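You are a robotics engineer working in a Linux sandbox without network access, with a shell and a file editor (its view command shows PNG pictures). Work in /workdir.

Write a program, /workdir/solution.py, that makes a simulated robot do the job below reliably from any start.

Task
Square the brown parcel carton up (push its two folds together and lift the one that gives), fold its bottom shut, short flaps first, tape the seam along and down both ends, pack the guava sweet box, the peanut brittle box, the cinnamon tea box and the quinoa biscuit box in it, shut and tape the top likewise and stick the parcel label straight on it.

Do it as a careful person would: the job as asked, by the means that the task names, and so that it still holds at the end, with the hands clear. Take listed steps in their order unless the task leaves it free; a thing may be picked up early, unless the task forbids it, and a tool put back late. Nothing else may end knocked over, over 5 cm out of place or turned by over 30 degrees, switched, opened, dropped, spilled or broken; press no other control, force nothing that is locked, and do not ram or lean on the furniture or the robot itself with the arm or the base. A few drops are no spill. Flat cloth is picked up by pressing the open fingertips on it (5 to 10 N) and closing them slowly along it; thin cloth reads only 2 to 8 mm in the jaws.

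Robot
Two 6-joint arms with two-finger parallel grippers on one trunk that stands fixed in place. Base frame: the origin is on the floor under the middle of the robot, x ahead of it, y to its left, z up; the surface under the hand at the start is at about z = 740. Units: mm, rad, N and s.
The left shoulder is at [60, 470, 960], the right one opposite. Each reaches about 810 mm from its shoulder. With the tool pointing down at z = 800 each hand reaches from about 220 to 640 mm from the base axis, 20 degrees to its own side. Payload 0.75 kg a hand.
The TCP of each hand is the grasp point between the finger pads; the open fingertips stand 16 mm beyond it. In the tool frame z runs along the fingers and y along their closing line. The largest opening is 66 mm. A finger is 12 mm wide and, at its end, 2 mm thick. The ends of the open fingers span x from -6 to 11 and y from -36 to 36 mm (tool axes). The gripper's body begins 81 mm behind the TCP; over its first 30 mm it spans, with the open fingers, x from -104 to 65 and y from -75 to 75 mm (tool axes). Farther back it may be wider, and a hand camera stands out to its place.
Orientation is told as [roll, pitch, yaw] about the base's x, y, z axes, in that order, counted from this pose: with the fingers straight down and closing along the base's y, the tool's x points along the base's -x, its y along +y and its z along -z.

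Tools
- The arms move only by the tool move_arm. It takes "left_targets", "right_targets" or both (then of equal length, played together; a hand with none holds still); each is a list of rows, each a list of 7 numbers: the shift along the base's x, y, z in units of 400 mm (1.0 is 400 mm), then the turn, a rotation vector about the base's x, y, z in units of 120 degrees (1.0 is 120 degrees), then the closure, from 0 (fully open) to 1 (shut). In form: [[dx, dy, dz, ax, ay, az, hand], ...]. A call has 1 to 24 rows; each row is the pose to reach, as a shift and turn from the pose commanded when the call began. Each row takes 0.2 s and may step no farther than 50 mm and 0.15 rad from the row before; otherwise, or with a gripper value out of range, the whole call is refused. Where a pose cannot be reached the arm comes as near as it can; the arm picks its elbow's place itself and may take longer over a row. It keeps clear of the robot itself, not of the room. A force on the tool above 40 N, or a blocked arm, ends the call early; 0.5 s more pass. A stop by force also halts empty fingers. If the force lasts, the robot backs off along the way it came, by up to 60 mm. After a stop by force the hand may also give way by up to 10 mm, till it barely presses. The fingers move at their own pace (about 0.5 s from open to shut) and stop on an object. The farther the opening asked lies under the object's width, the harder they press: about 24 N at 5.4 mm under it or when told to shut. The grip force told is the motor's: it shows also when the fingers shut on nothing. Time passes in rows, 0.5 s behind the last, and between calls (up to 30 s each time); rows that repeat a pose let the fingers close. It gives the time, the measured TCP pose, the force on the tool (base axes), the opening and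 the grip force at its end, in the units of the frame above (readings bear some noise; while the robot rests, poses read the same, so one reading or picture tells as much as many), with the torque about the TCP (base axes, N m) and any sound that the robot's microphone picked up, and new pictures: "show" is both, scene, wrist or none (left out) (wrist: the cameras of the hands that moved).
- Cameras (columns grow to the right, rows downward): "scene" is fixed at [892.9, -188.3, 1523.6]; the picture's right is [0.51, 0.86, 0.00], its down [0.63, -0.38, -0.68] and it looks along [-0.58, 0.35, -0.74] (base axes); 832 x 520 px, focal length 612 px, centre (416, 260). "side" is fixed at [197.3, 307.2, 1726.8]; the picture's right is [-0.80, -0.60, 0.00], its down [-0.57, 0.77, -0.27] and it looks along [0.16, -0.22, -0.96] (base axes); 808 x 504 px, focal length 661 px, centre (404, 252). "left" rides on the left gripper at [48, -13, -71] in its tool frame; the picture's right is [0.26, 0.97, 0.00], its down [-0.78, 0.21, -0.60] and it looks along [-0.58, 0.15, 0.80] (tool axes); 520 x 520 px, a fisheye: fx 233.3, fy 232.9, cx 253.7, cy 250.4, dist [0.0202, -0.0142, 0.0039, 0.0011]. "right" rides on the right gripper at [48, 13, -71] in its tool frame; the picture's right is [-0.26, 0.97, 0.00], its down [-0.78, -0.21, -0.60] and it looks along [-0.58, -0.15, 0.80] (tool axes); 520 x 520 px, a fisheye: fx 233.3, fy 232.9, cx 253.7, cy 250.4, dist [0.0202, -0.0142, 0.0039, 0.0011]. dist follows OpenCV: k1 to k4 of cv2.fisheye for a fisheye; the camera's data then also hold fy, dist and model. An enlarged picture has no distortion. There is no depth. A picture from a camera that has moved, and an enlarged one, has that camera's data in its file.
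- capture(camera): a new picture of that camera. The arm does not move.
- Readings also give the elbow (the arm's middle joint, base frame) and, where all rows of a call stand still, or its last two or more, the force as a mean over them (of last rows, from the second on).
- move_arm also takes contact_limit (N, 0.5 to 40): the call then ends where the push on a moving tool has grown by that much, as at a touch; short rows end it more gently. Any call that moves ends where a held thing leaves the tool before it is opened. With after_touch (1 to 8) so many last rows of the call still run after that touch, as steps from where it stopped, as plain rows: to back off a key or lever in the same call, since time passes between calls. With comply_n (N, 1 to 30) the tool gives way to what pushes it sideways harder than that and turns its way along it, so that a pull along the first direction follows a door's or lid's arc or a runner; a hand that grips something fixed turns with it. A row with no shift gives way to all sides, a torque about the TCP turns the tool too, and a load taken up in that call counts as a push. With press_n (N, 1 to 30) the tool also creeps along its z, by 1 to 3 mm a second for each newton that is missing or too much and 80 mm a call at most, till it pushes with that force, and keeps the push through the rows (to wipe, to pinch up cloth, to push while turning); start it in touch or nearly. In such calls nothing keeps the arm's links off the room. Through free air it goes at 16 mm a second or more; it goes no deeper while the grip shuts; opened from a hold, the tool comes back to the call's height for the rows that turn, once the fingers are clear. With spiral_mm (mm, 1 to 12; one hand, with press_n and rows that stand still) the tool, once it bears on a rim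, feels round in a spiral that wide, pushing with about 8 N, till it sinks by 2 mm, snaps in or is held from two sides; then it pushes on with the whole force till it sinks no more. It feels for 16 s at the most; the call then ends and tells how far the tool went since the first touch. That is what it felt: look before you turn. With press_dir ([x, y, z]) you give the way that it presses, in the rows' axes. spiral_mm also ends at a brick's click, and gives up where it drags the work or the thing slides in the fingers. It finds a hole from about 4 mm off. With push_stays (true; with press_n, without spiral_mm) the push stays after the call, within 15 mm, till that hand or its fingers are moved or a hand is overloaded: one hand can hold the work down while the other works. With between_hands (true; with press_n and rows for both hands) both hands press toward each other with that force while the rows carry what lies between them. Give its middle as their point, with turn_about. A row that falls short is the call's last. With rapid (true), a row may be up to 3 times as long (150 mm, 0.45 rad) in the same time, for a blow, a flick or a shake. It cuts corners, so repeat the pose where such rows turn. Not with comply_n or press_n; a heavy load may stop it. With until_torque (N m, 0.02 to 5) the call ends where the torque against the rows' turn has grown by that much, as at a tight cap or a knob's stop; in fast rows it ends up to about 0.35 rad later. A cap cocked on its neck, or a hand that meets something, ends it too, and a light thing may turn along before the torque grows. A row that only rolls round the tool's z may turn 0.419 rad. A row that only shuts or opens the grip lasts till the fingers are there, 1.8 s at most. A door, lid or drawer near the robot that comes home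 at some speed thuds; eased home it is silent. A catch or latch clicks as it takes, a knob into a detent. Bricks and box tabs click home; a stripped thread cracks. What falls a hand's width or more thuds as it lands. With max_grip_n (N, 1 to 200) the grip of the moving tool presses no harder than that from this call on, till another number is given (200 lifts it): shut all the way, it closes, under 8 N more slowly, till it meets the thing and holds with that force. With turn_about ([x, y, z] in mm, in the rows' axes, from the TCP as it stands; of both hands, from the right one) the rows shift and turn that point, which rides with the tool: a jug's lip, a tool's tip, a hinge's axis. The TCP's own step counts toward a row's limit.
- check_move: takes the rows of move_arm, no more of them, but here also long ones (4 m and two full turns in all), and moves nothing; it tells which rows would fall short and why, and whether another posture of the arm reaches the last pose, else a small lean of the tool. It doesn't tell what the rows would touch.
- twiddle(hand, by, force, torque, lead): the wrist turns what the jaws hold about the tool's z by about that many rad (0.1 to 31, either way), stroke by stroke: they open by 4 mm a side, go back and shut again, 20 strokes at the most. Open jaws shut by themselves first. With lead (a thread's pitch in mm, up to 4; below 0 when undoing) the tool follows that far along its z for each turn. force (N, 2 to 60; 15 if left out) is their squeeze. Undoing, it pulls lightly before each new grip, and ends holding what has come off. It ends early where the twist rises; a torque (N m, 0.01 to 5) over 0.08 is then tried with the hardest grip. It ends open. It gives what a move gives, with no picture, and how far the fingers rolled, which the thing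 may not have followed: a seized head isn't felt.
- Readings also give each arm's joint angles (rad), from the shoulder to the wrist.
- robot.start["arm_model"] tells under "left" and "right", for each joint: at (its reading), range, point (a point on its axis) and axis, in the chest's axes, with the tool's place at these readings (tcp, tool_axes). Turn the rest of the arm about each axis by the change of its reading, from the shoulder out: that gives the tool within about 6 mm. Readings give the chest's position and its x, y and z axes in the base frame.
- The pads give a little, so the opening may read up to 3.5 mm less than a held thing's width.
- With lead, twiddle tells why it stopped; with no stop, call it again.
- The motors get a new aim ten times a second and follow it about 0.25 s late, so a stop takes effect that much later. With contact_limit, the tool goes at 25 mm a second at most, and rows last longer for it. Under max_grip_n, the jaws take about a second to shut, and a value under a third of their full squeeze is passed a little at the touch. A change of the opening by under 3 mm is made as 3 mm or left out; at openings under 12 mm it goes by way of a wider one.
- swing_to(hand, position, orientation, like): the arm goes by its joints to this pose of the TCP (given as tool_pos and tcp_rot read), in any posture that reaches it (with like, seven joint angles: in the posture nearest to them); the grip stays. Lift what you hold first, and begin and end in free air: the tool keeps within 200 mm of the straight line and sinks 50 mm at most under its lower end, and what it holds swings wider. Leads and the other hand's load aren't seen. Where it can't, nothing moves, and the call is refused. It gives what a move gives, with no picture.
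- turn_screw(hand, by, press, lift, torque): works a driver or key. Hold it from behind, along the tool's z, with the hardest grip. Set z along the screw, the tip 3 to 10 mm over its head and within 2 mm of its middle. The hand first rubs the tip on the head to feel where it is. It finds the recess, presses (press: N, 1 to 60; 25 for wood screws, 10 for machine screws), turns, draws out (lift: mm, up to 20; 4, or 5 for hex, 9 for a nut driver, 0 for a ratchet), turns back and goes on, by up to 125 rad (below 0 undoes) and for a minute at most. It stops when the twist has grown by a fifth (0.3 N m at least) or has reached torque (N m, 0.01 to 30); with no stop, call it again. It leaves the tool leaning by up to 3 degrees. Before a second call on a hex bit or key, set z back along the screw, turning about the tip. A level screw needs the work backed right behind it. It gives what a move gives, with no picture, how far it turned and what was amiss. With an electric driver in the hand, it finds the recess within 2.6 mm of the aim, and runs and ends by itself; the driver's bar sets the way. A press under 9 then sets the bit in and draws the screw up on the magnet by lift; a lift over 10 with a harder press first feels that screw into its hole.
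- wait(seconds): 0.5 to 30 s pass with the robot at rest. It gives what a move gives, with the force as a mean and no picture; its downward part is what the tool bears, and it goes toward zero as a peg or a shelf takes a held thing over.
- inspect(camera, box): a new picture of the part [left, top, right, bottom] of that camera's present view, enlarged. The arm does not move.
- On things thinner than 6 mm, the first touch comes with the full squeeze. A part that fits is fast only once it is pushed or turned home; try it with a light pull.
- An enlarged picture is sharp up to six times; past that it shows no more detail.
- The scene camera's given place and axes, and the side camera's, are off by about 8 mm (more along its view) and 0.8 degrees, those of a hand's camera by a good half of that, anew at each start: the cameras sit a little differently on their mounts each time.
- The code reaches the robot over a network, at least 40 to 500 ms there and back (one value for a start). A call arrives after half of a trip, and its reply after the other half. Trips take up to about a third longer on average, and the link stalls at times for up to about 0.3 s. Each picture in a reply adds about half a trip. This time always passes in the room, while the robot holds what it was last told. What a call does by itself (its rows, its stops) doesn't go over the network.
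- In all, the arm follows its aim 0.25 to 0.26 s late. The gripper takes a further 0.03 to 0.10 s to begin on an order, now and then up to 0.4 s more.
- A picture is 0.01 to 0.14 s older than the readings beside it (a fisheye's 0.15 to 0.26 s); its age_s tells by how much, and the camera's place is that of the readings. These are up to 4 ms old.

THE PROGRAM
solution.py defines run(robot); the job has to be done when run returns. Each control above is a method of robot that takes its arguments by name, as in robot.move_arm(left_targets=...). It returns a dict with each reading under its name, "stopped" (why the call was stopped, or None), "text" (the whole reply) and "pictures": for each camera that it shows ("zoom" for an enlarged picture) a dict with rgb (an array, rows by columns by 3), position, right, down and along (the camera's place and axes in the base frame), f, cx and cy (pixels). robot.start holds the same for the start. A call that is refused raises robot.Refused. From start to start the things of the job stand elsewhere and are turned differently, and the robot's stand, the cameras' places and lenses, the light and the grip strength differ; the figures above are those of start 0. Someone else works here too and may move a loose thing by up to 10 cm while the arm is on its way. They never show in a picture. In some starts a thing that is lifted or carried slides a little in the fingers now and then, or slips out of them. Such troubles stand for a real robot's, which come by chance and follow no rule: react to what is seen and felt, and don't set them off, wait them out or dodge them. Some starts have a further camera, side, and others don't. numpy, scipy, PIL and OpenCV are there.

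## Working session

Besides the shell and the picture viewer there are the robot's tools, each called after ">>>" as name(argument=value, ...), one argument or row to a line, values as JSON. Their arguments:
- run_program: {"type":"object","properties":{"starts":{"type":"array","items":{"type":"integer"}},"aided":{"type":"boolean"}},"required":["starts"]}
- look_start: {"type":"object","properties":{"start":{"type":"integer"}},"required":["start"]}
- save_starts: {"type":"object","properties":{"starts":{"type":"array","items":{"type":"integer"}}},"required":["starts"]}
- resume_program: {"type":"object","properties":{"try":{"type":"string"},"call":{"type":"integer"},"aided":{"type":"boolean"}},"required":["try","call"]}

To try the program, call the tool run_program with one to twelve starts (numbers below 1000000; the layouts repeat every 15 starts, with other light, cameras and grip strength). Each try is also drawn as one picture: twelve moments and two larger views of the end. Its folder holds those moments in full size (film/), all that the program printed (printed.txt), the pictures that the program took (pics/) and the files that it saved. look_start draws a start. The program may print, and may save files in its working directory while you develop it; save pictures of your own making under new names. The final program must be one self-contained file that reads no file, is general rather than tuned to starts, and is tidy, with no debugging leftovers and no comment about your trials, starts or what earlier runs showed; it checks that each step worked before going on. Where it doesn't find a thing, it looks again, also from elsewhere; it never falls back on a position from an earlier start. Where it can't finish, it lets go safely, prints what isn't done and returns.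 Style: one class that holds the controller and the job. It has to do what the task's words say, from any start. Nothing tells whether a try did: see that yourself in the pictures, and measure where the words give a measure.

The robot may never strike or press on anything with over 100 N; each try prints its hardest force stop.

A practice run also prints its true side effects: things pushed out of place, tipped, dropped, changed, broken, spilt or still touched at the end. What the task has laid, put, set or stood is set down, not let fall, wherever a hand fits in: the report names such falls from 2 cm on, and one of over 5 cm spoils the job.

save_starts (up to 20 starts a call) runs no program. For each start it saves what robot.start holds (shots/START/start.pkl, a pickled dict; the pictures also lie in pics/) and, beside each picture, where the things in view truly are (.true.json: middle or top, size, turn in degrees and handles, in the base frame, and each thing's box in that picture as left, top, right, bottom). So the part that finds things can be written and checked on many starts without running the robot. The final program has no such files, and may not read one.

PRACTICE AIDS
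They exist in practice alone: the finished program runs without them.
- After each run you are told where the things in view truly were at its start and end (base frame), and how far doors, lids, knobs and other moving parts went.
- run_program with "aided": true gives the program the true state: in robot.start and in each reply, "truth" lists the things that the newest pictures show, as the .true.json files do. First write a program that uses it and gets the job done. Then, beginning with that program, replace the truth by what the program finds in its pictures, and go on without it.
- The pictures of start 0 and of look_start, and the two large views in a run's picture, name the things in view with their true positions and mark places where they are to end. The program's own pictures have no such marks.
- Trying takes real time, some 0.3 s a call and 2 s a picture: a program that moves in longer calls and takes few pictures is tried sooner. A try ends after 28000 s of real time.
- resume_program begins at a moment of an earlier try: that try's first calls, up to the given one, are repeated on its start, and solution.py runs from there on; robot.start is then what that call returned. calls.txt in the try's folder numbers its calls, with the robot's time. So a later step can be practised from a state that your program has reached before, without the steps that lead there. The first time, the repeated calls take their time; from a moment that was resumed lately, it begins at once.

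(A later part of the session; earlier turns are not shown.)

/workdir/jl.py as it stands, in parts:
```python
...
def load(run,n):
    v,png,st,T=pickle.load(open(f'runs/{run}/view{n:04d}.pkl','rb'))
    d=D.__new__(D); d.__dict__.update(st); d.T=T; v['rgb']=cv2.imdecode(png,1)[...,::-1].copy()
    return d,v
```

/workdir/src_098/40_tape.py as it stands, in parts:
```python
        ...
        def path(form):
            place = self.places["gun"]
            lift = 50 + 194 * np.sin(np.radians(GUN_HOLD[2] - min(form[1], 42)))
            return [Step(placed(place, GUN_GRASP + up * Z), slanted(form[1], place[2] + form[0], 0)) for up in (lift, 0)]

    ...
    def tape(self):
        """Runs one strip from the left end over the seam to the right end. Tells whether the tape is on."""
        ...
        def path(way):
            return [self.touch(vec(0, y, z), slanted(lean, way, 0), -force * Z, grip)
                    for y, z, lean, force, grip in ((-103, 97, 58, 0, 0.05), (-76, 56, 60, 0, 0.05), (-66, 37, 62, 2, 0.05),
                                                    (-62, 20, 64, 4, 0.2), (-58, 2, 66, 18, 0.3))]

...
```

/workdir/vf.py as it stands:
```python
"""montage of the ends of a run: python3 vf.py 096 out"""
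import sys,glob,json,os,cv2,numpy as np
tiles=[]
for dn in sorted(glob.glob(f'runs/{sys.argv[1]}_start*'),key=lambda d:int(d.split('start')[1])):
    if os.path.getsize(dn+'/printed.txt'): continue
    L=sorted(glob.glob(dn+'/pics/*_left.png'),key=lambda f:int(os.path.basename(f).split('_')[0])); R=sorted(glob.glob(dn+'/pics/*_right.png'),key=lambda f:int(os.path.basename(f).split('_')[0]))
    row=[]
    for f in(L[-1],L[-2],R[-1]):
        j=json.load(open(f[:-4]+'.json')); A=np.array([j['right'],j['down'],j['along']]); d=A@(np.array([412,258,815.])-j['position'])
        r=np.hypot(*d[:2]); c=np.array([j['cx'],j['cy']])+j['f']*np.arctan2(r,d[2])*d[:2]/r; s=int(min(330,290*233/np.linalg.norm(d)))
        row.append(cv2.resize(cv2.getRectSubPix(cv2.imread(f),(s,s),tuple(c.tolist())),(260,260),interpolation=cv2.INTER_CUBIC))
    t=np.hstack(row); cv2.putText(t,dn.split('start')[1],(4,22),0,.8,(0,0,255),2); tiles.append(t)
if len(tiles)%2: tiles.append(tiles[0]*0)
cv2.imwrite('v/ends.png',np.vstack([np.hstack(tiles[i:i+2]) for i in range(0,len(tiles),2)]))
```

```bash
cd /workdir && cmp solution.py sol_098.py && cmp solution.py runs/098_start102/solution.py && wc -c runs/098_start*/printed.txt | tail -1 && python3 vf.py 098 && sed -n '/def tape_shows/,$p' src/40_tape.py
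```

```text
0 total
    def tape_shows(self, view, spots):
        """For some spots of the seam, whether a band there is deeper in colour than the card, or glares."""
        points = np.array([[[x, y, self.rim + z] for x in range(-60, 61, 6)] for y, z in spots], float)
        pixels = project(view, placed(self.places["carton"], points)).astype(np.float32)
        red, _, blue = cv2.remap(view["rgb"], pixels, None, cv2.INTER_LINEAR).astype(float).transpose(2, 0, 1)
        depth = np.log((red + 8) / (blue + 8))
        depth -= np.median(np.c_[depth[:, :4], depth[:, -4:]], axis=1)[:, None]
        self.bands = np.minimum(np.abs(depth[:, 8:10].mean(1)), np.abs(depth[:, 11:13].mean(1)))
        return self.bands > 0.1

    def spot_gun(self):
        """Finds the fallen gun's handle by looks from many sides, and tells whether it lies flat on the table."""
        def handle(pose):
            return (GUN_HANDLE - 29 * Z) @ (turn(Y, pose[4]) @ turn(X, pose[5])).T + pose[3] * Z

        def fitted(start):
            red, pose = self.climb(lambda pose: self.agreement(views, maps, placed(pose, handle(pose))), start,
                                   vec(8, 8, 6, 8, 8, 16), 0.25)
            likely = 1 - 0.05 * abs(np.sin(np.radians(pose[5])))
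            return likely * red * max(0, self.sharpness(views, maps, placed(pose, handle(pose)))), pose

        def glance(*how):
            self.watch("left", *how)
            views.append(self.look("left"))
            maps.append(self.evidence(views[-1], COLOURS["gun"]) * (views[-1]["rgb"][..., 0] > 65))

        views, maps = [], []
        for x, y in ((330, 620), (330, 450), (330, 280), (510, 280), (510, 450), (510, 620)):
            glance(vec(x, y, TABLE), 420, 0, (5, 20))
        merit, pose = max((fitted(vec(*self.search(views, maps, GUN_HANDLE + up * Z, (450, 450), 380), 29 + up, 0, 0))
                           for up in range(0, 200, 33)), key=first)
        if merit < 300:
            raise Trouble("the tape gun cannot be found")
        middle = placed(pose, pose[3] * Z)
        for swing in (-50, 0, 50):
            glance(middle, 330, bearing(middle - self.shoulder("left")) + swing)
        pose = max((fitted(vec(*pose[:5], roll)) for roll in (0, 60, 120)), key=first)[1]
        self.note("gun", pose[:3], handle(pose))
        self.gun_tilt = pose[4], wrap(pose[5], 90)
        return pose[3] < 36 and abs(pose[4]) < 9 and abs(wrap(pose[5], 180)) < 25

    def gun_lie(self):
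        """Finds the gun and tells how it lies: "propped", or flat and "over" or "right".
        Its hub and roll show which way it points and which side is up."""
        astray, self.astray = self.astray, True
        if astray and not self.spot_gun():
            return "propped"
        self.locate("gun", [GUN_HANDLE], ["left"])
        self.watch("left", self.things["gun"][0].centre, 400)
        view, place = self.look("left"), self.places["gun"]
        lies = [vec(end, end * side, 1) for side in (1, -1) for end in (1, -1)]
        hub, roll = (vec(*(self.share([view], [self.evidence(view, COLOURS[part])], placed(place, face * lie)) for lie in lies))
                     for part, face in (("hub", GUN_RED[-1:]), ("roll", GUN_BULGE)))
        over, reversed_ = divmod(np.argmax(hub + roll - np.roll(roll, 2) / 2), 2)
        self.note("gun", (*place[:2], wrap(place[2] + 180 * reversed_)), GUN_HANDLE - 6 * over * Z)
        self.astray, self.gun_tilt = False, (0, 0)
        return "over" if over else "right"

    def fetch_gun(self, lie):
        """Lifts the gun by its handle till it hangs, and lays it down at its own place, turned unless it lay right.
        Taken by the handle's broad sides, it is laid down tilted, so that it falls flat."""
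        place, home = self.places["gun"], self.gun_home[0] if self.gun_home else self.places["gun"]
        (pitch, roll), flat = self.gun_tilt, lie != "propped"
        axes = turn(Z, place[2]) @ turn(Y, pitch)
        pinch = placed(place, self.shapes["gun"].mean((0, 1))) - 38 * flat * axes[:, 0]
        if not flat:
            heads = (pinch + 150 * end * axes[:, 0] for end in (1, -1))
            self.things["gun"] = [Box(head, axes, vec(55, 50, 50)) for head in heads if head[2] > TABLE + 10]

        def lifting(form):
            tilt, lean, spin, nearer = form
            R = turn(axes[:, 0], roll + tilt) @ slanted(lean, place[2], spin)
            top = vec(*pinch[:2], max(pinch[2] + 200, TABLE + 350)) + nearer * vec(-80, 150 * (pinch[0] > 520), 0)
            return [Step(pinch + 70 * (Z if flat else -R[:, 2]), R, 0.2), Step(pinch, R), Step(top, R),
                    Step(top, slanted(0, place[2], spin))]

        def laying(how):
            spot, (last, tilt), spin = home + how[0] * Z, how[1:], form[2] + 180 * (lie != "right")
            way = ((20, 340, 0), (40, 330, 42), (40, 270, 42), (-10, 200, 42), (-38, 90, last + 10),
                   (-38, 29 + abs(tilt) / 3, last))
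            return [Step(placed(spot, vec(x, 0, z)), turn(heading(spot[2]), tilt * (z < 100)) @ slanted(lean, spot[2], spin))
                    for x, z, lean in way]

        def landing(*tilts):
            return self.choose("left", laying, product((0, 16, -16), (32, 15, 0), tilts), skip=("gun", "table"))

        forms = product((0, 20, -20, 40, -40), (35, 20, 0, -15, -30, -45) if flat else (0, 20, -20, 40, -40), (180, 0), (0, 1))
        form = self.roomiest("left", lifting, forms, 10.0, skip=["gun"] * flat)[1]
        if form is None:
            raise Trouble("the left hand has no room at the tape gun")
        steps, way, self.astray = lifting(form), landing(0), True
        self.travel("left", steps)
        self.confirm("gun", ["left"])
        self.move(steps[1], pace=12, dwell=2, contact_limit=20)
        self.grasp("left", "gun", 16, 38, way)
        if self.width("left") > 26:
            way = landing(45, -45)
        self.places["gun"], self.load["left"] = home, np.array([[0, 0, z, 75] for z in (130, 220)])
        self.holding["left"] = self.holding["left"]._replace(down=Z, origin=way)
        del self.things["gun"]
        self.move(steps[2:], pace=15, spin=0.08)
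        self.put_back("left")

    def gun_taking(self):
        """The waypoints with which the gun can be taken. If it lies so that there are none, it is laid anew."""
        def path(form):
            place = self.places["gun"]
            lift = 50 + 194 * np.sin(np.radians(GUN_HOLD[2] - min(form[1], 42)))
            return [Step(placed(place, GUN_GRASP + up * Z), slanted(form[1], place[2] + form[0], 0)) for up in (lift, 0)]

        lie, forms = self.gun_lie(), [*product((0, 4, -4, 8, -8), (42, 34, 50, 26)), *product((0, 8, -8), (14, 0, -14))]
        form = lie == "right" and self.roomiest("left", path, forms, 10.0, skip=("gun",))[1]
        return path(form) if form else self.fetch_gun(lie)

    def take_gun(self, above, grasp):
        """Takes the gun by its handle; it droops till the handle's end rests on the gripper."""
        self.astray = True
        self.travel("left", [above._replace(grip=0.2), grasp])
        self.confirm("gun", ["left"])
        self.move(grasp, pace=12, dwell=2, contact_limit=20)
        self.gun_home = self.gun_home or (self.places["gun"], (above, grasp))
        self.grasp("left", "gun", 16, 27, self.gun_home[1])
        self.places["gun"], self.astray = self.gun_home[0], False
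        self.hold, self.holding["left"] = GUN_HOLD, self.holding["left"]._replace(down=unit((-0.15, 0, 1)))
        origin, axes = gun_in_hand(self.hold)
        self.load["left"] = np.c_[origin + GUN_BALLS[:, :3] @ axes.T, GUN_BALLS[:, 3]]
        del self.things["gun"]
        self.move(above._replace(push=GUN_WEIGHT * Z), pace=12)

    def gun_back(self):
        """Tells whether the gun lies where it was first taken from; brings it nearer to that if not."""
        steps = self.gun_taking()
        if steps:
            off = self.places["gun"] - self.gun_home[0]
            if np.linalg.norm([*off[:2], 2 * wrap(off[2])]) < 35:
                return True
            self.take_gun(*steps)
            self.put_back("left")
        return False

    def see_gun(self):
        """Sees by its red hub and handle how the gun sits in the hand."""
        view = {**self.look("left"), "arms": []}
        red, (p, R) = self.evidence(view, COLOURS["gun"]), view["tool"]

        def merit(hold):
            origin, axes = gun_in_hand(hold)
            return (self.agreement([view], [red], p + (origin + GUN_RED @ axes.T) @ R.T)
                    - 40 * np.sum(((hold - GUN_HOLD) / vec(12, 3, 4, 5)) ** 2))

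        self.quality, self.hold = self.climb(merit, self.hold, vec(4, 2, 2, 2), 0.25)
        if self.quality < 6000:
            raise Trouble("the tape gun has shifted in the hand")

    def roll(self, y, z, slant, force=0.0, normal=Z):
        """The waypoint that has the gun's roller over the seam, its handle slanted to the left by some degrees."""
        origin, axes = gun_in_hand(self.hold)
        gun = turn(Y, np.interp(slant, (-24, -12), (-4, 0))) @ turn(X, -slant) @ np.stack([-Z, -Y, -X], 1)
        return self.touch(vec(0, y, z), gun @ axes.T, GUN_WEIGHT * Z - force * normal, spot=origin + axes @ GUN_ROLLER)

    def tape(self):
        """Runs one strip from the left end over the seam to the right end. Tells whether the tape is on."""
        gaping = self.locate("carton", [standing_shape(self.rim, 90, 90, angle, angle) for angle in (90, LONG_REST)])
        if not gaping and self.taped():
            return True
        steps = self.gun_taking()
        if not steps or gaping and not self.centred(STATION, "near", LONG_REST):
            return False
        self.take_gun(*steps)
        self.travel("left", [self.roll(215, 62 - self.rim, 40), self.roll(124, -48, 85), self.roll(0, 14, 10),
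                             self.roll(-134, -46, -24)])
        self.see_gun()
        self.tape_right(self.tape_left())
        self.put_back("left")
        return False

    def lift_off(self):
        """The right hand, which has held the top down, lets go."""
        p = self.aimed("right")[0]
        self.move(right=[Step(p + 15 * Z, push=0 * Z), Step(p + vec(-15, -35, 55))], pace=12)
        self.forget("right")

    def tape_left(self):
        """The right hand holds both flaps down; the roller runs up the left end and on to the middle.
        Tells the height at which it runs."""
        def path(way):
            return [self.touch(vec(0, y, z), slanted(lean, way, 0), -force * Z, grip)
                    for y, z, lean, force, grip in ((-103, 97, 58, 0, 0.05), (-76, 56, 60, 0, 0.05), (-66, 37, 62, 2, 0.05),
                                                    (-62, 20, 64, 4, 0.2), (-58, 2, 66, 18, 0.3))]

        down = self.choose("right", path, (90, 82, 74, 65), 4.0, skip=("carton", "left"))
        self.travel("right", down)
        self.move(right=down[1], pace=15)
        self.move(right=down[2:], pace=6, dwell=2)
        if self.lag("right")[2] > 12:
            raise Trouble("the flaps do not go down")
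        self.move([self.roll(180, -46, 65), self.roll(145, -46, 85)], pace=20, dwell=1)
        self.see_gun()
        backing = 4 * heading(self.places["carton"][2] + 90) - 18 * Z
        self.move([self.roll(128, -46, 85), self.roll(123, -46, 85, 7, Y)], [Step(), Step(push=backing)], pace=4, dwell=2)
        self.move(self.roll(123, 7, 85, 7, Y), pace=4, dwell=1)
        self.move([self.roll(134, 10, 85), self.roll(128, 24, 60), self.roll(102, 24, 30)], Step(push=-12 * Z), pace=12, dwell=1)
        self.see_gun()
        self.move(self.roll(100, 14, 30, 7), pace=4, dwell=2)
        height = 13 + np.clip(self.lag("left")[2], -6, 6)
        self.move([self.roll(y, height, slant, 8) for y, slant in ((100, 30), (70, 18), (18, 18))], pace=8, spin=0.06, dwell=1)
        self.note("carton", self.places["carton"], standing_shape(self.rim, 90, 90, 90, 90))
        self.lift_off()
        return height

    def tape_right(self, height):
        """The right hand holds the near flap; the roller runs on along the seam, then up the right end."""
        def twist():
            return vec(*self.reading["left_wrist_torque"]) @ self.pose("left")[1][:, 2]

        def path(way):
            return [self.touch(vec(back - 58, back - 75, up), slanted(58, way, 35), -force * Z, 0.7)
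                    for back, up, force in ((-15, 52, 0), (0, 16, 0), (0, 4, 12))]

        down = self.choose("right", path, (48, 52, 56), 4.0, skip=("carton", "left"))
        self.travel("right", down)
        self.move(right=down[1:], pace=7, dwell=2)
        self.move([self.roll(-90, height, 18, 8), self.roll(-120, height, 18, 8)], pace=6, dwell=2)
        self.move([self.roll(-124, 26, 10), self.roll(-135, 22, -12)], pace=8, dwell=1)
        self.see_gun()
        self.move([self.roll(-140, -13, -24), self.roll(-134, -46, -24)], pace=12, dwell=1)
        free, y = twist(), -110.0
        self.move(self.roll(y, -46, -24, 8, -Y), pace=3, dwell=1)
        for z in (-46, -46, -34, -22, -10, 0, 7):
            y += np.clip(3.5 * (5 - (free - twist()) / 0.1), -4, 6)
            self.move(self.roll(y, z, -24, 8, -Y), pace=3, dwell=1)
        self.move([self.roll(-132, 9, -24), self.roll(-122, 32, -10)], pace=6)
        self.move([self.roll(-40, 50, 5), self.roll(120, 60, 20), self.roll(215, 50, 30),
                   self.roll(215, 62 - self.rim, 40)], pace=20)
        self.lift_off()
```

View /workdir/v/ends.png

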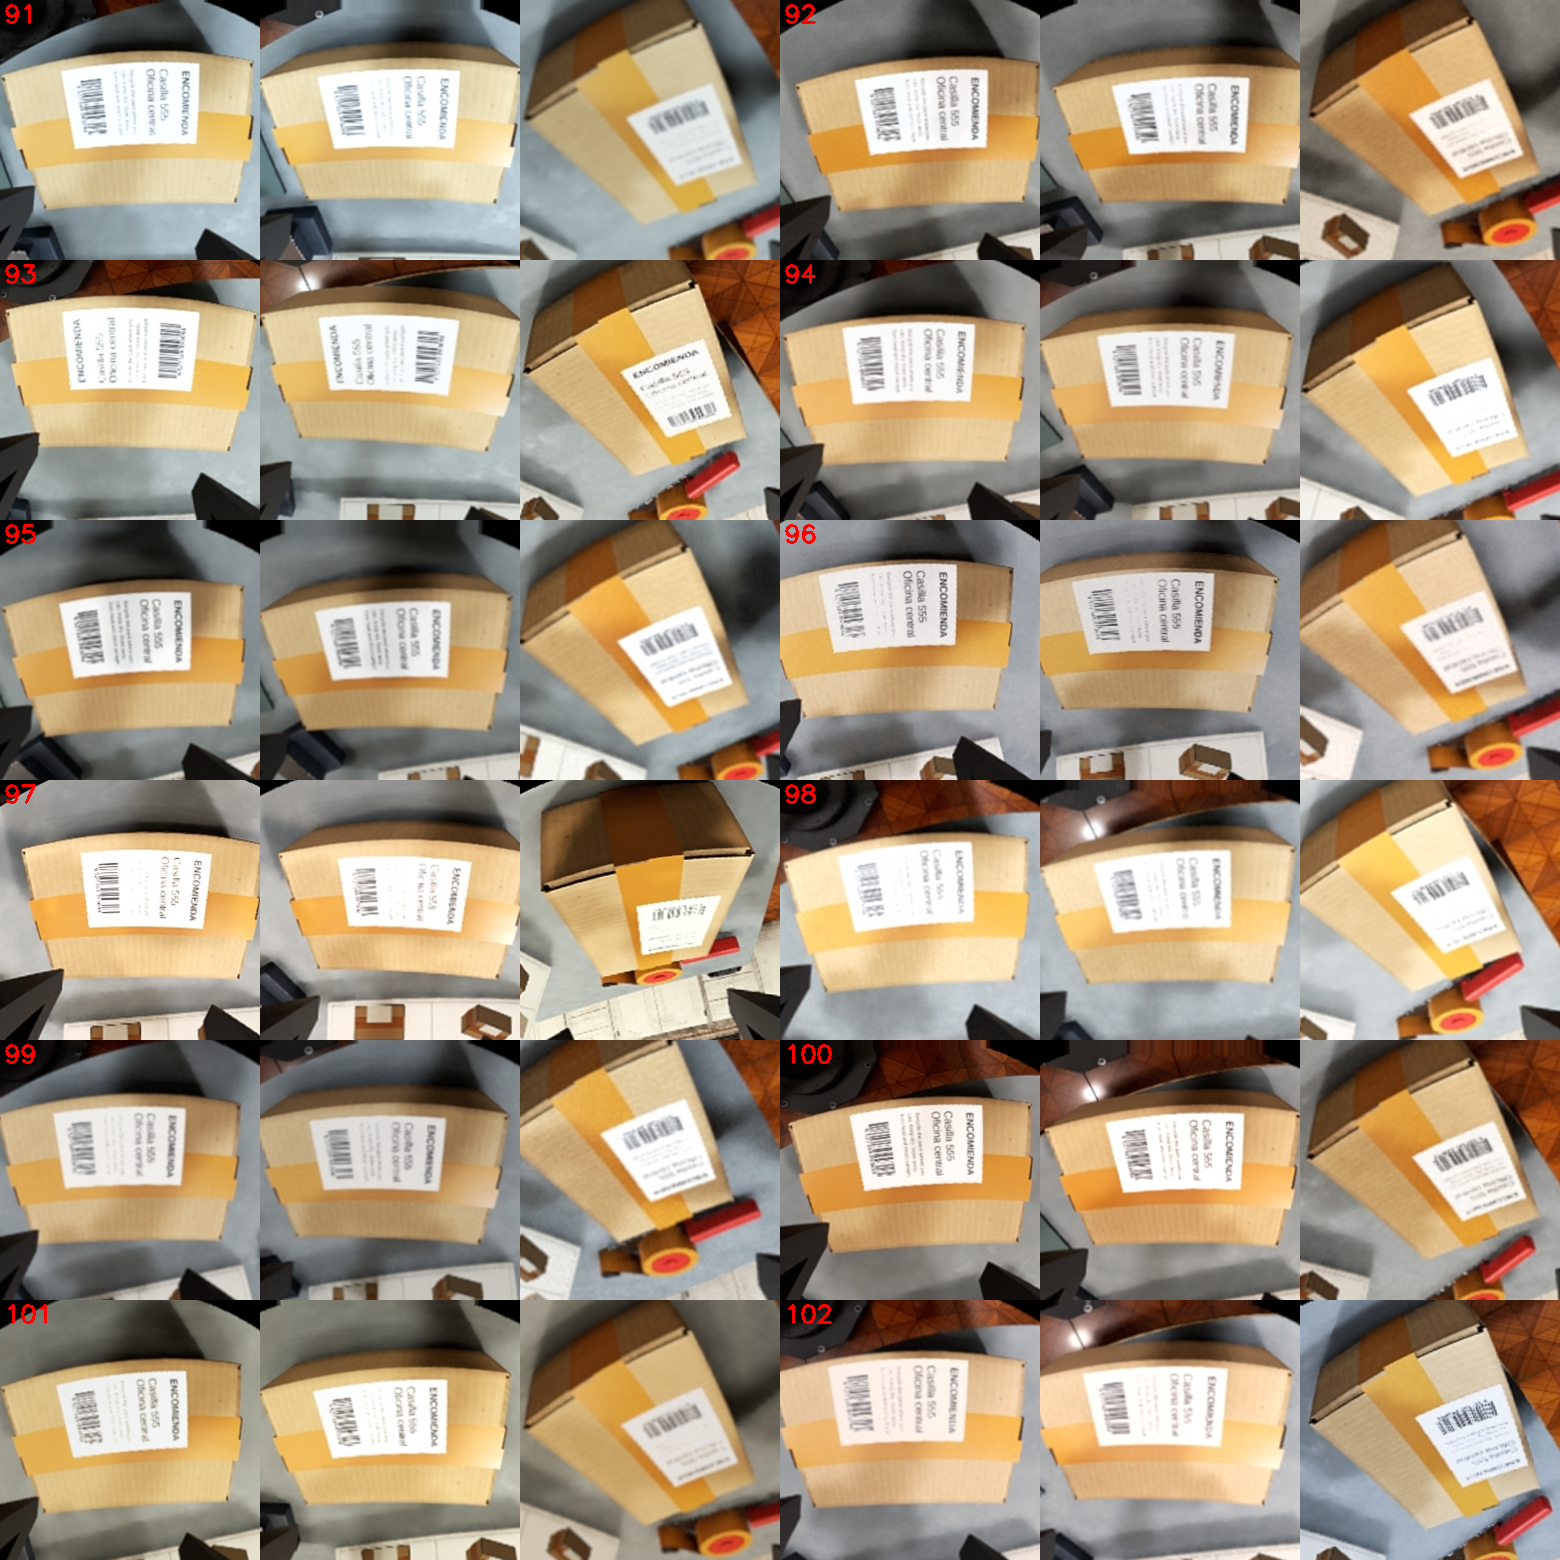

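```bash
cd /workdir && sed -n '/def taped/,/def tape_shows/p' src/40_tape.py && cat > vt.py <<'EOF'
"""the last views of each end wall, for bottom and top: python3 vt.py 098 first last"""
import sys,glob,json,os,cv2,numpy as np
num=lambda f:int(os.path.basename(f).split('_')[0])
rows=[]
for dn in sorted(glob.glob(f'runs/{sys.argv[1]}_start*'),key=lambda d:int(d.split('start')[1]))[int(sys.argv[2]):int(sys.argv[3])]:
    F=sorted(glob.glob(dn+'/pics/*_left.png')+glob.glob(dn+'/pics/*_right.png'),key=num); J={f:json.load(open(f[:-4]+'.json')) for f in F}
    if len(sys.argv)>4:
        for f in F: print(os.path.basename(f)[:-4],np.round(J[f]['position']).astype(int),np.round(J[f]['along'],1))
EOF
python3 vt.py 098 0 1 x | sed -n '48,72p;108,145p' | tr '\n' ';'
```

```text
    def taped(self):
        """Looks at the seam from both ends and tells whether tape covers it and runs down both."""
        place, top, ends = self.places["carton"], [], []
        for h in HANDS:
            end = -side_of(h)
            self.watch(h, placed(place, vec(0, 70 * end, self.rim)), 270, place[2] - 90 * end, (45, 58))
            view = self.look(h)
            top.append(self.tape_shows(view, [(y, 2) for y in range(-100, 101, 10)]))
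            ends.append(self.tape_shows(view, [(114 * end, -z) for z in (10, 18, 26, 34)]))
        return bool(np.any(top, axis=0).all() and np.all(ends))

    def tape_shows(self, view, spots):
170_left [ 285  328 1181] [ 0.8 -0.3 -0.5];171_right [ 282    7 1070] [0.6 0.8 0. ];184_left [ 286  327 1182] [ 0.8 -0.3 -0.5];185_right [ 283    7 1070] [0.6 0.8 0. ];197_left [ 289  329 1180] [ 0.8 -0.3 -0.5];198_right [ 288   12 1071] [0.6 0.8 0. ];246_left [ 292  324 1162] [ 0.8 -0.3 -0.5];247_right [ 287   14 1052] [0.6 0.8 0. ];250_left [ 291  323 1163] [ 0.8 -0.3 -0.5];251_right [ 287   13 1053] [0.6 0.8 0. ];253_left [301 551 977] [ 0.8  0.4 -0.5];255_left [ 237  528 1122] [ 0.7  0.5 -0.5];258_left [416 609 940] [ 0.1 -0.1 -1. ];265_left [ 395  592 1000] [ 0.9 -0.3 -0.3];272_left [389 609 930] [ 0.9 -0.3 -0.2];277_left [ 364  437 1138] [ 1.  -0.1 -0.2];289_left [ 302   54 1135] [ 1.   0.  -0.1];317_left [ 296  321 1125] [ 0.8 -0.3 -0.5];318_right [ 293   22 1022] [0.6 0.8 0. ];320_left [ 450  520 1106] [-0.  -1.  -0.2];322_right [ 362  -40 1155] [ 0.3  0.9 -0.1];325_left [300 551 978] [ 0.8  0.4 -0.5];327_left [ 233  527 1125] [ 0.8  0.5 -0.5];330_left [ 298  322 1127] [ 0.8 -0.3 -0.5];331_right [ 295   24 1023] [0.6 0.8 0. ];511_right [ 301   86 1021] [0.5 0.8 0. ];515_left [313 170 962] [ 0.7 -0.6 -0.5];518_left [366 128 913] [ 0.2 -0.4 -0.9];529_left [ 432  255 1055] [-0.4  0.6 -0.7];534_left [ 289  369 1125] [ 0.9 -0.2 -0.5];535_right [ 302   86 1023] [0.5 0.8 0. ];544_left [ 289  320 1128] [ 0.8 -0.3 -0.5];545_right [ 288   19 1022] [0.6 0.8 0. ];559_left [ 287  320 1125] [ 0.8 -0.3 -0.5];560_right [ 284   18 1022] [0.6 0.8 0. ];563_left [ 288  322 1125] [ 0.8 -0.3 -0.5];564_right [ 284   21 1021] [0.6 0.8 0. ];576_left [ 288  321 1126] [ 0.8 -0.3 -0.5];577_right [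 285   20 1022] [0.6 0.8 0. ];588_left [ 284  320 1125] [ 0.8 -0.3 -0.5];589_right [ 283   18 1021] [0.6 0.8 0. ];634_left [ 288  319 1108] [ 0.8 -0.3 -0.5];635_right [ 291   40 1116] [ 0.5  0.8 -0.2];638_left [ 287  318 1108] [ 0.8 -0.3 -0.5];639_right [ 290   38 1113] [ 0.5  0.8 -0.2];641_left [298 552 980] [ 0.8  0.4 -0.5];643_left [ 233  526 1122] [ 0.7  0.5 -0.5];647_left [412 606 941] [ 0.1 -0.1 -1. ];653_left [ 402  590 1000] [ 0.9 -0.3 -0.3];659_left [406 612 858] [ 0.9 -0.4 -0.2];664_left [ 363  436 1068] [ 1.  -0.2 -0.2];676_left [ 272   55 1067] [ 1.  -0.1 -0.1];701_left [ 291  316 1078] [ 0.8 -0.3 -0.5];702_right [ 293   44 1083] [ 0.5  0.8 -0.2];704_left [ 458  512 1032] [-0.1 -1.  -0.2];706_right [ 337    7 1037] [ 0.4  0.9 -0.1];710_left [299 552 978] [ 0.8  0.4 -0.5];712_left [ 237  527 1122] [ 0.8  0.5 -0.5];715_left [ 291  316 1076] [ 0.8 -0.3 -0.5];716_right [ 295   43 1082] [ 0.5  0.8 -0.2];719_right [437 -99 972] [ 0.8  0.6 -0.2];724_right [397  50 875] [ 0.7 -0.6 -0.4];730_right [402  58 960] [ 0.7 -0.6 -0.4];
```

```bash
cd /workdir && cat > vt.py <<'EOF'
"""the last views of each end wall, for bottom and top: python3 vt.py 098"""
import sys,glob,json,os,cv2,numpy as np
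num=lambda f:int(os.path.basename(f).split('_')[0])
tiles=[]
def crop(f,j,p):
    A=np.array([j['right'],j['down'],j['along']]); d=A@(np.array(p,float)-j['position']); r=np.hypot(*d[:2])
    c=np.array([j['cx'],j['cy']])+j['f']*np.arctan2(r,d[2])*d[:2]/r
    im=cv2.getRectSubPix(cv2.imread(f),(210,260),tuple(c.tolist()))[::-1,::-1]
    return cv2.resize((255*(im/255.)**.75).astype(np.uint8),(195,240),interpolation=cv2.INTER_AREA)
for dn in sorted(glob.glob(f'runs/{sys.argv[1]}_start*'),key=lambda d:int(d.split('start')[1])):
    F=sorted(glob.glob(dn+'/pics/*_left.png')+glob.glob(dn+'/pics/*_right.png'),key=num); J=[json.load(open(f[:-4]+'.json')) for f in F]
    C=[i for i,j in enumerate(J) if num(F[i])>200 and 'left' in F[i] and j['along'][1]<-.85 and j['position'][1]>470 and 'right' in F[i+1]]
    G=[num(F[i]) for i,j in enumerate(J) if 'left' in F[i] and j['along'][2]<-.9 and j['position'][1]>480 and num(F[i])>200]
    B=[(num(F[i]),F[i].split('_')[-1][0]) for i,j in enumerate(J) if j['along'][2]<-.8 and j['position'][1]<200 and j['position'][2]<950 and num(F[i])>330]
    I=[num(F[i]) for i,j in enumerate(J) if 'left' in F[i] and 200<j['position'][1]<430 and 1030<j['position'][2]<1075 and j['along'][2]<-.62 and num(F[i])>330]
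    print(dn[9:],len(F),'checks',[num(F[i]) for i in C],'gun',G,'box',' '.join(f'{n}{h}' for n,h in B),'in',I)
    row=[]
    for part,z in(([i for i in C if num(F[i])<560],917),([i for i in C if num(F[i])>=560],843)):
        i=part[-1]; row+=[crop(F[i],J[i],(435,352,z-10)),crop(F[i+1],J[i+1],(392,164,z-10))]
    t=np.hstack(row); cv2.putText(t,dn.split('start')[1],(4,22),0,.8,(0,0,255),2); tiles.append(t)
cv2.imwrite('v/tape.png',np.vstack([np.hstack(tiles[i:i+2]) for i in range(0,len(tiles),2)]))
EOF
python3 vt.py 098
```

```text
start91 150 checks [320, 704] gun [258, 647] box 386l 410r 431l 454r 475l 498r 518l in [397, 441, 529, 774]
start92 154 checks [304, 719] gun [242, 661] box 370l 393r 415l 427l 445l 490l 511r 533l in [381, 456, 543, 788]
start93 146 checks [286, 695] gun [222, 636] box 351r 374l 395r 417l 440r 462l 484r 507l in [383, 429, 473, 518, 767]
start94 156 checks [304, 706] gun [243, 612, 649] box 370l 393r 415l 438l 461r 483l in [381, 425, 450, 494, 775]
start95 152 checks [306, 705] gun [246, 647] box 372r 394l 417r 438l 454l 477r 498l 520l in [405, 465, 508, 529, 775]
start96 146 checks [286, 702] gun [224, 644] box 353r 376l 399r 422l 446r 469l 492r 515l in [387, 433, 479, 525, 772]
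start97 176 checks [302, 809] gun [241, 671, 751] box 368r 389l 410l 432r 453l 476r 498l 521r 542l in [420, 464, 552, 879]
start98 146 checks [294, 701] gun [230, 641] box 360r 382l 405r 426l 449r 470l 492r 513l in [392, 437, 480, 524, 770]
start99 146 checks [302, 686] gun [241, 628] box 369r 390l 413r 434l 457r 478l 500l in [400, 445, 487, 510, 756]
start100 142 checks [292, 683] gun [229, 622] box 358l 382r 404l 427l 449l 473r 493l in [370, 415, 504, 754]
start101 146 checks [300, 700] gun [239, 642] box 367l 389r 412l 437r 457l 470l 491r 513l in [377, 424, 479, 523, 769]
start102 150 checks [295, 710] gun [233, 651] box 360r 383l 404l 426r 447l 479r 502l 524l in [413, 457, 512, 535, 781]
```

View /workdir/v/tape.png

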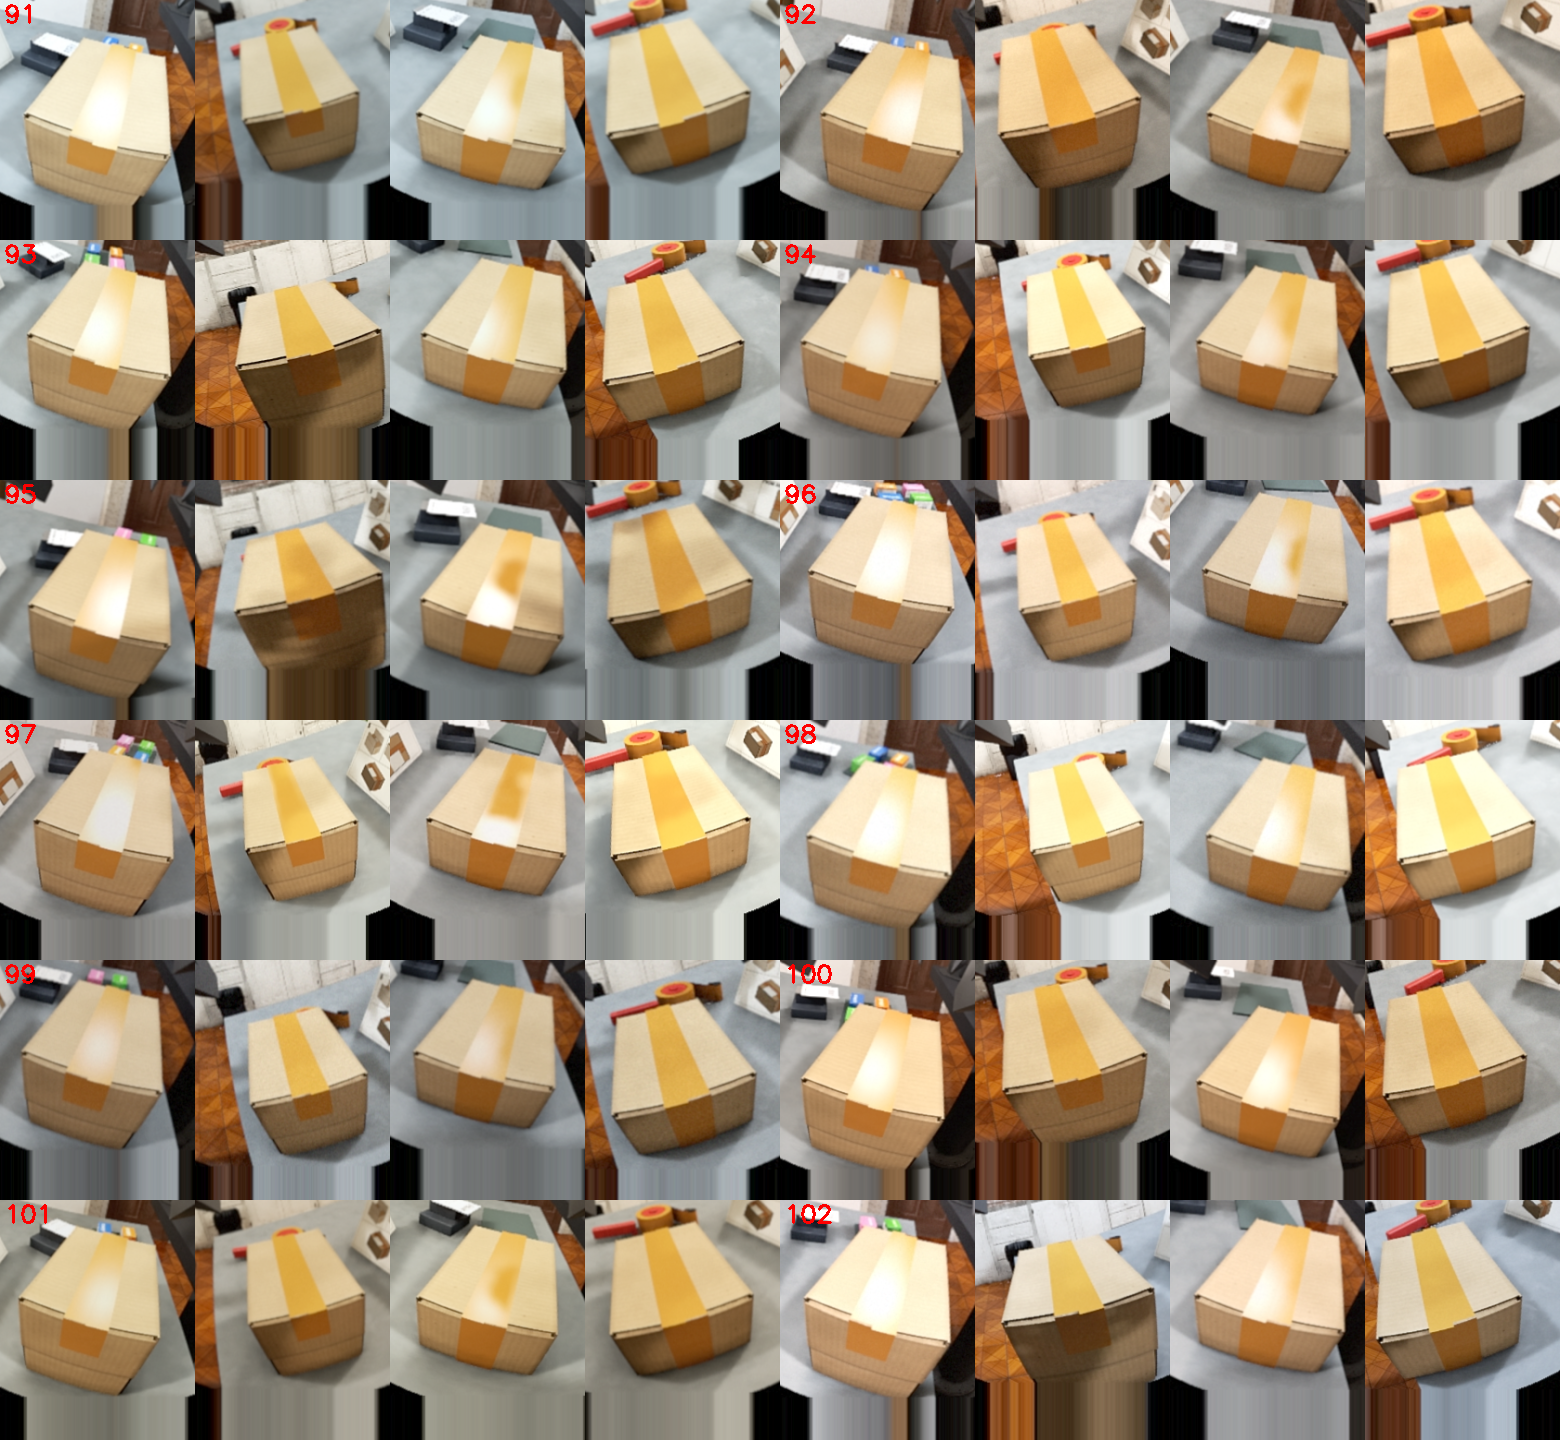

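```bash
cd /workdir && cmp solution.py sol_098.py && echo same && ls runs | tail -15 && ls runs/098_start97 && sed -n 1,5p runs/098_start97/calls.txt && cat mont.py
```

```text
same
096_start89
096_start90
097_start81
098_start100
098_start101
098_start102
098_start91
098_start92
098_start93
098_start94
098_start95
098_start96
098_start97
098_start98
098_start99
calls.txt
film
film.png
pics
printed.txt
solution.py
1 2.4 s move_arm
2 3.2 s swing_to
3 4.0 s swing_to
4 5.3 s move_arm
5 5.4 s capture
import sys
from PIL import Image, ImageDraw
def mont(out, files, cols=2, w=None):
    ims=[Image.open(f).convert('RGB') for f in files]
    if w: ims=[i.resize((w,int(i.height*w/i.width)),Image.LANCZOS) for i in ims]
    cw=max(i.width for i in ims); ch=max(i.height for i in ims)
    rows=(len(ims)+cols-1)//cols
    W=Image.new('RGB',(cw*cols,ch*rows))
    d=ImageDraw.Draw(W)
    for j,im in enumerate(ims):
        W.paste(im,((j%cols)*cw,(j//cols)*ch))
        d.text(((j%cols)*cw+3,(j//cols)*ch+3),files[j].split('/')[-1],fill=(255,255,0))
    W.save(out)
if __name__=='__main__':
    mont(sys.argv[1], sys.argv[4:], int(sys.argv[2]), int(sys.argv[3]) or None)
```

```bash
cd /workdir && for k in 91 92 93 94 95 96 97 98 99 100 101 102; do echo "== $k: $(wc -l < runs/098_start$k/calls.txt) calls; printed: $(wc -c < runs/098_start$k/printed.txt)"; grep -i -E "left the|slip|thud|stopp|lost|drop" runs/098_start$k/calls.txt | head -10; done
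```

```text
== 91: 720 calls; printed: 0
== 92: 733 calls; printed: 0
== 93: 711 calls; printed: 0
== 94: 720 calls; printed: 0
== 95: 719 calls; printed: 0
== 96: 716 calls; printed: 0
== 97: 821 calls; printed: 0
== 98: 714 calls; printed: 0
== 99: 702 calls; printed: 0
== 100: 699 calls; printed: 0
== 101: 712 calls; printed: 0
== 102: 726 calls; printed: 0
```

```bash
cd /workdir && ls runs/098_start97/pics | grep png | awk -F_ '$1>=660 && $1<=790' | tr '\n' ' '; echo; echo; ls runs/098_start94/pics | grep png | awk -F_ '$1>=595 && $1<=680' | tr '\n' ' '; echo; for k in 92 95 97 101 102; do echo; echo "== $k"; ls runs/098_start$k/pics | grep png | awk -F_ '$1>=380 && $1<=500' | tr '\n' ' '; done
```

```text
660_right.png 663_left.png 664_right.png 666_left.png 668_left.png 671_left.png 681_left.png 682_right.png 684_left.png 686_left.png 688_left.png 691_left.png 693_left.png 695_left.png 697_left.png 699_left.png 701_left.png 703_left.png 705_left.png 707_left.png 712_left.png 718_left.png 724_left.png 743_left.png 744_right.png 746_left.png 748_left.png 751_left.png 758_left.png 764_left.png 769_left.png 780_left.png 

599_left.png 600_right.png 603_left.png 604_right.png 606_left.png 609_left.png 612_left.png 622_left.png 623_right.png 625_left.png 627_left.png 629_left.png 631_left.png 633_left.png 635_left.png 637_left.png 639_left.png 641_left.png 644_left.png 646_left.png 649_left.png 655_left.png 661_left.png 666_left.png 677_left.png 

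== 92
381_left.png 385_left.png 386_right.png 389_right.png 393_right.png 406_left.png 407_right.png 411_left.png 415_left.png 419_left.png 420_right.png 424_left.png 427_left.png 437_left.png 438_right.png 442_left.png 445_left.png 456_left.png 460_left.png 461_right.png 464_right.png 467_right.png 479_left.png 480_right.png 484_left.png 485_left.png 487_left.png 490_left.png 499_left.png 
== 95
386_left.png 387_right.png 391_left.png 394_left.png 405_left.png 409_left.png 410_right.png 413_right.png 417_right.png 430_left.png 431_right.png 435_left.png 438_left.png 443_left.png 444_right.png 448_left.png 449_left.png 451_left.png 454_left.png 465_left.png 469_left.png 470_right.png 473_right.png 477_right.png 490_left.png 491_right.png 495_left.png 498_left.png 
== 97
381_left.png 382_right.png 386_left.png 389_left.png 399_left.png 400_right.png 404_left.png 405_left.png 407_left.png 410_left.png 420_left.png 424_left.png 425_right.png 428_right.png 432_right.png 445_left.png 446_right.png 450_left.png 453_left.png 464_left.png 468_left.png 469_right.png 472_right.png 476_right.png 490_left.png 491_right.png 495_left.png 498_left.png 
== 101
382_left.png 383_right.png 386_right.png 389_right.png 404_left.png 405_right.png 409_left.png 412_left.png 424_left.png 428_left.png 429_right.png 432_right.png 437_right.png 449_left.png 450_right.png 454_left.png 457_left.png 462_left.png 463_right.png 467_left.png 470_left.png 479_left.png 484_left.png 485_right.png 488_right.png 491_right.png 
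== 102
380_left.png 383_left.png 392_left.png 393_right.png 397_left.png 398_left.png 401_left.png 404_left.png 413_left.png 417_left.png 418_right.png 422_right.png 426_right.png 438_left.png 439_right.png 444_left.png 447_left.png 457_left.png 462_left.png 463_right.png 472_left.png 473_right.png 476_right.png 479_right.png 494_left.png 495_right.png 499_left.png 
```

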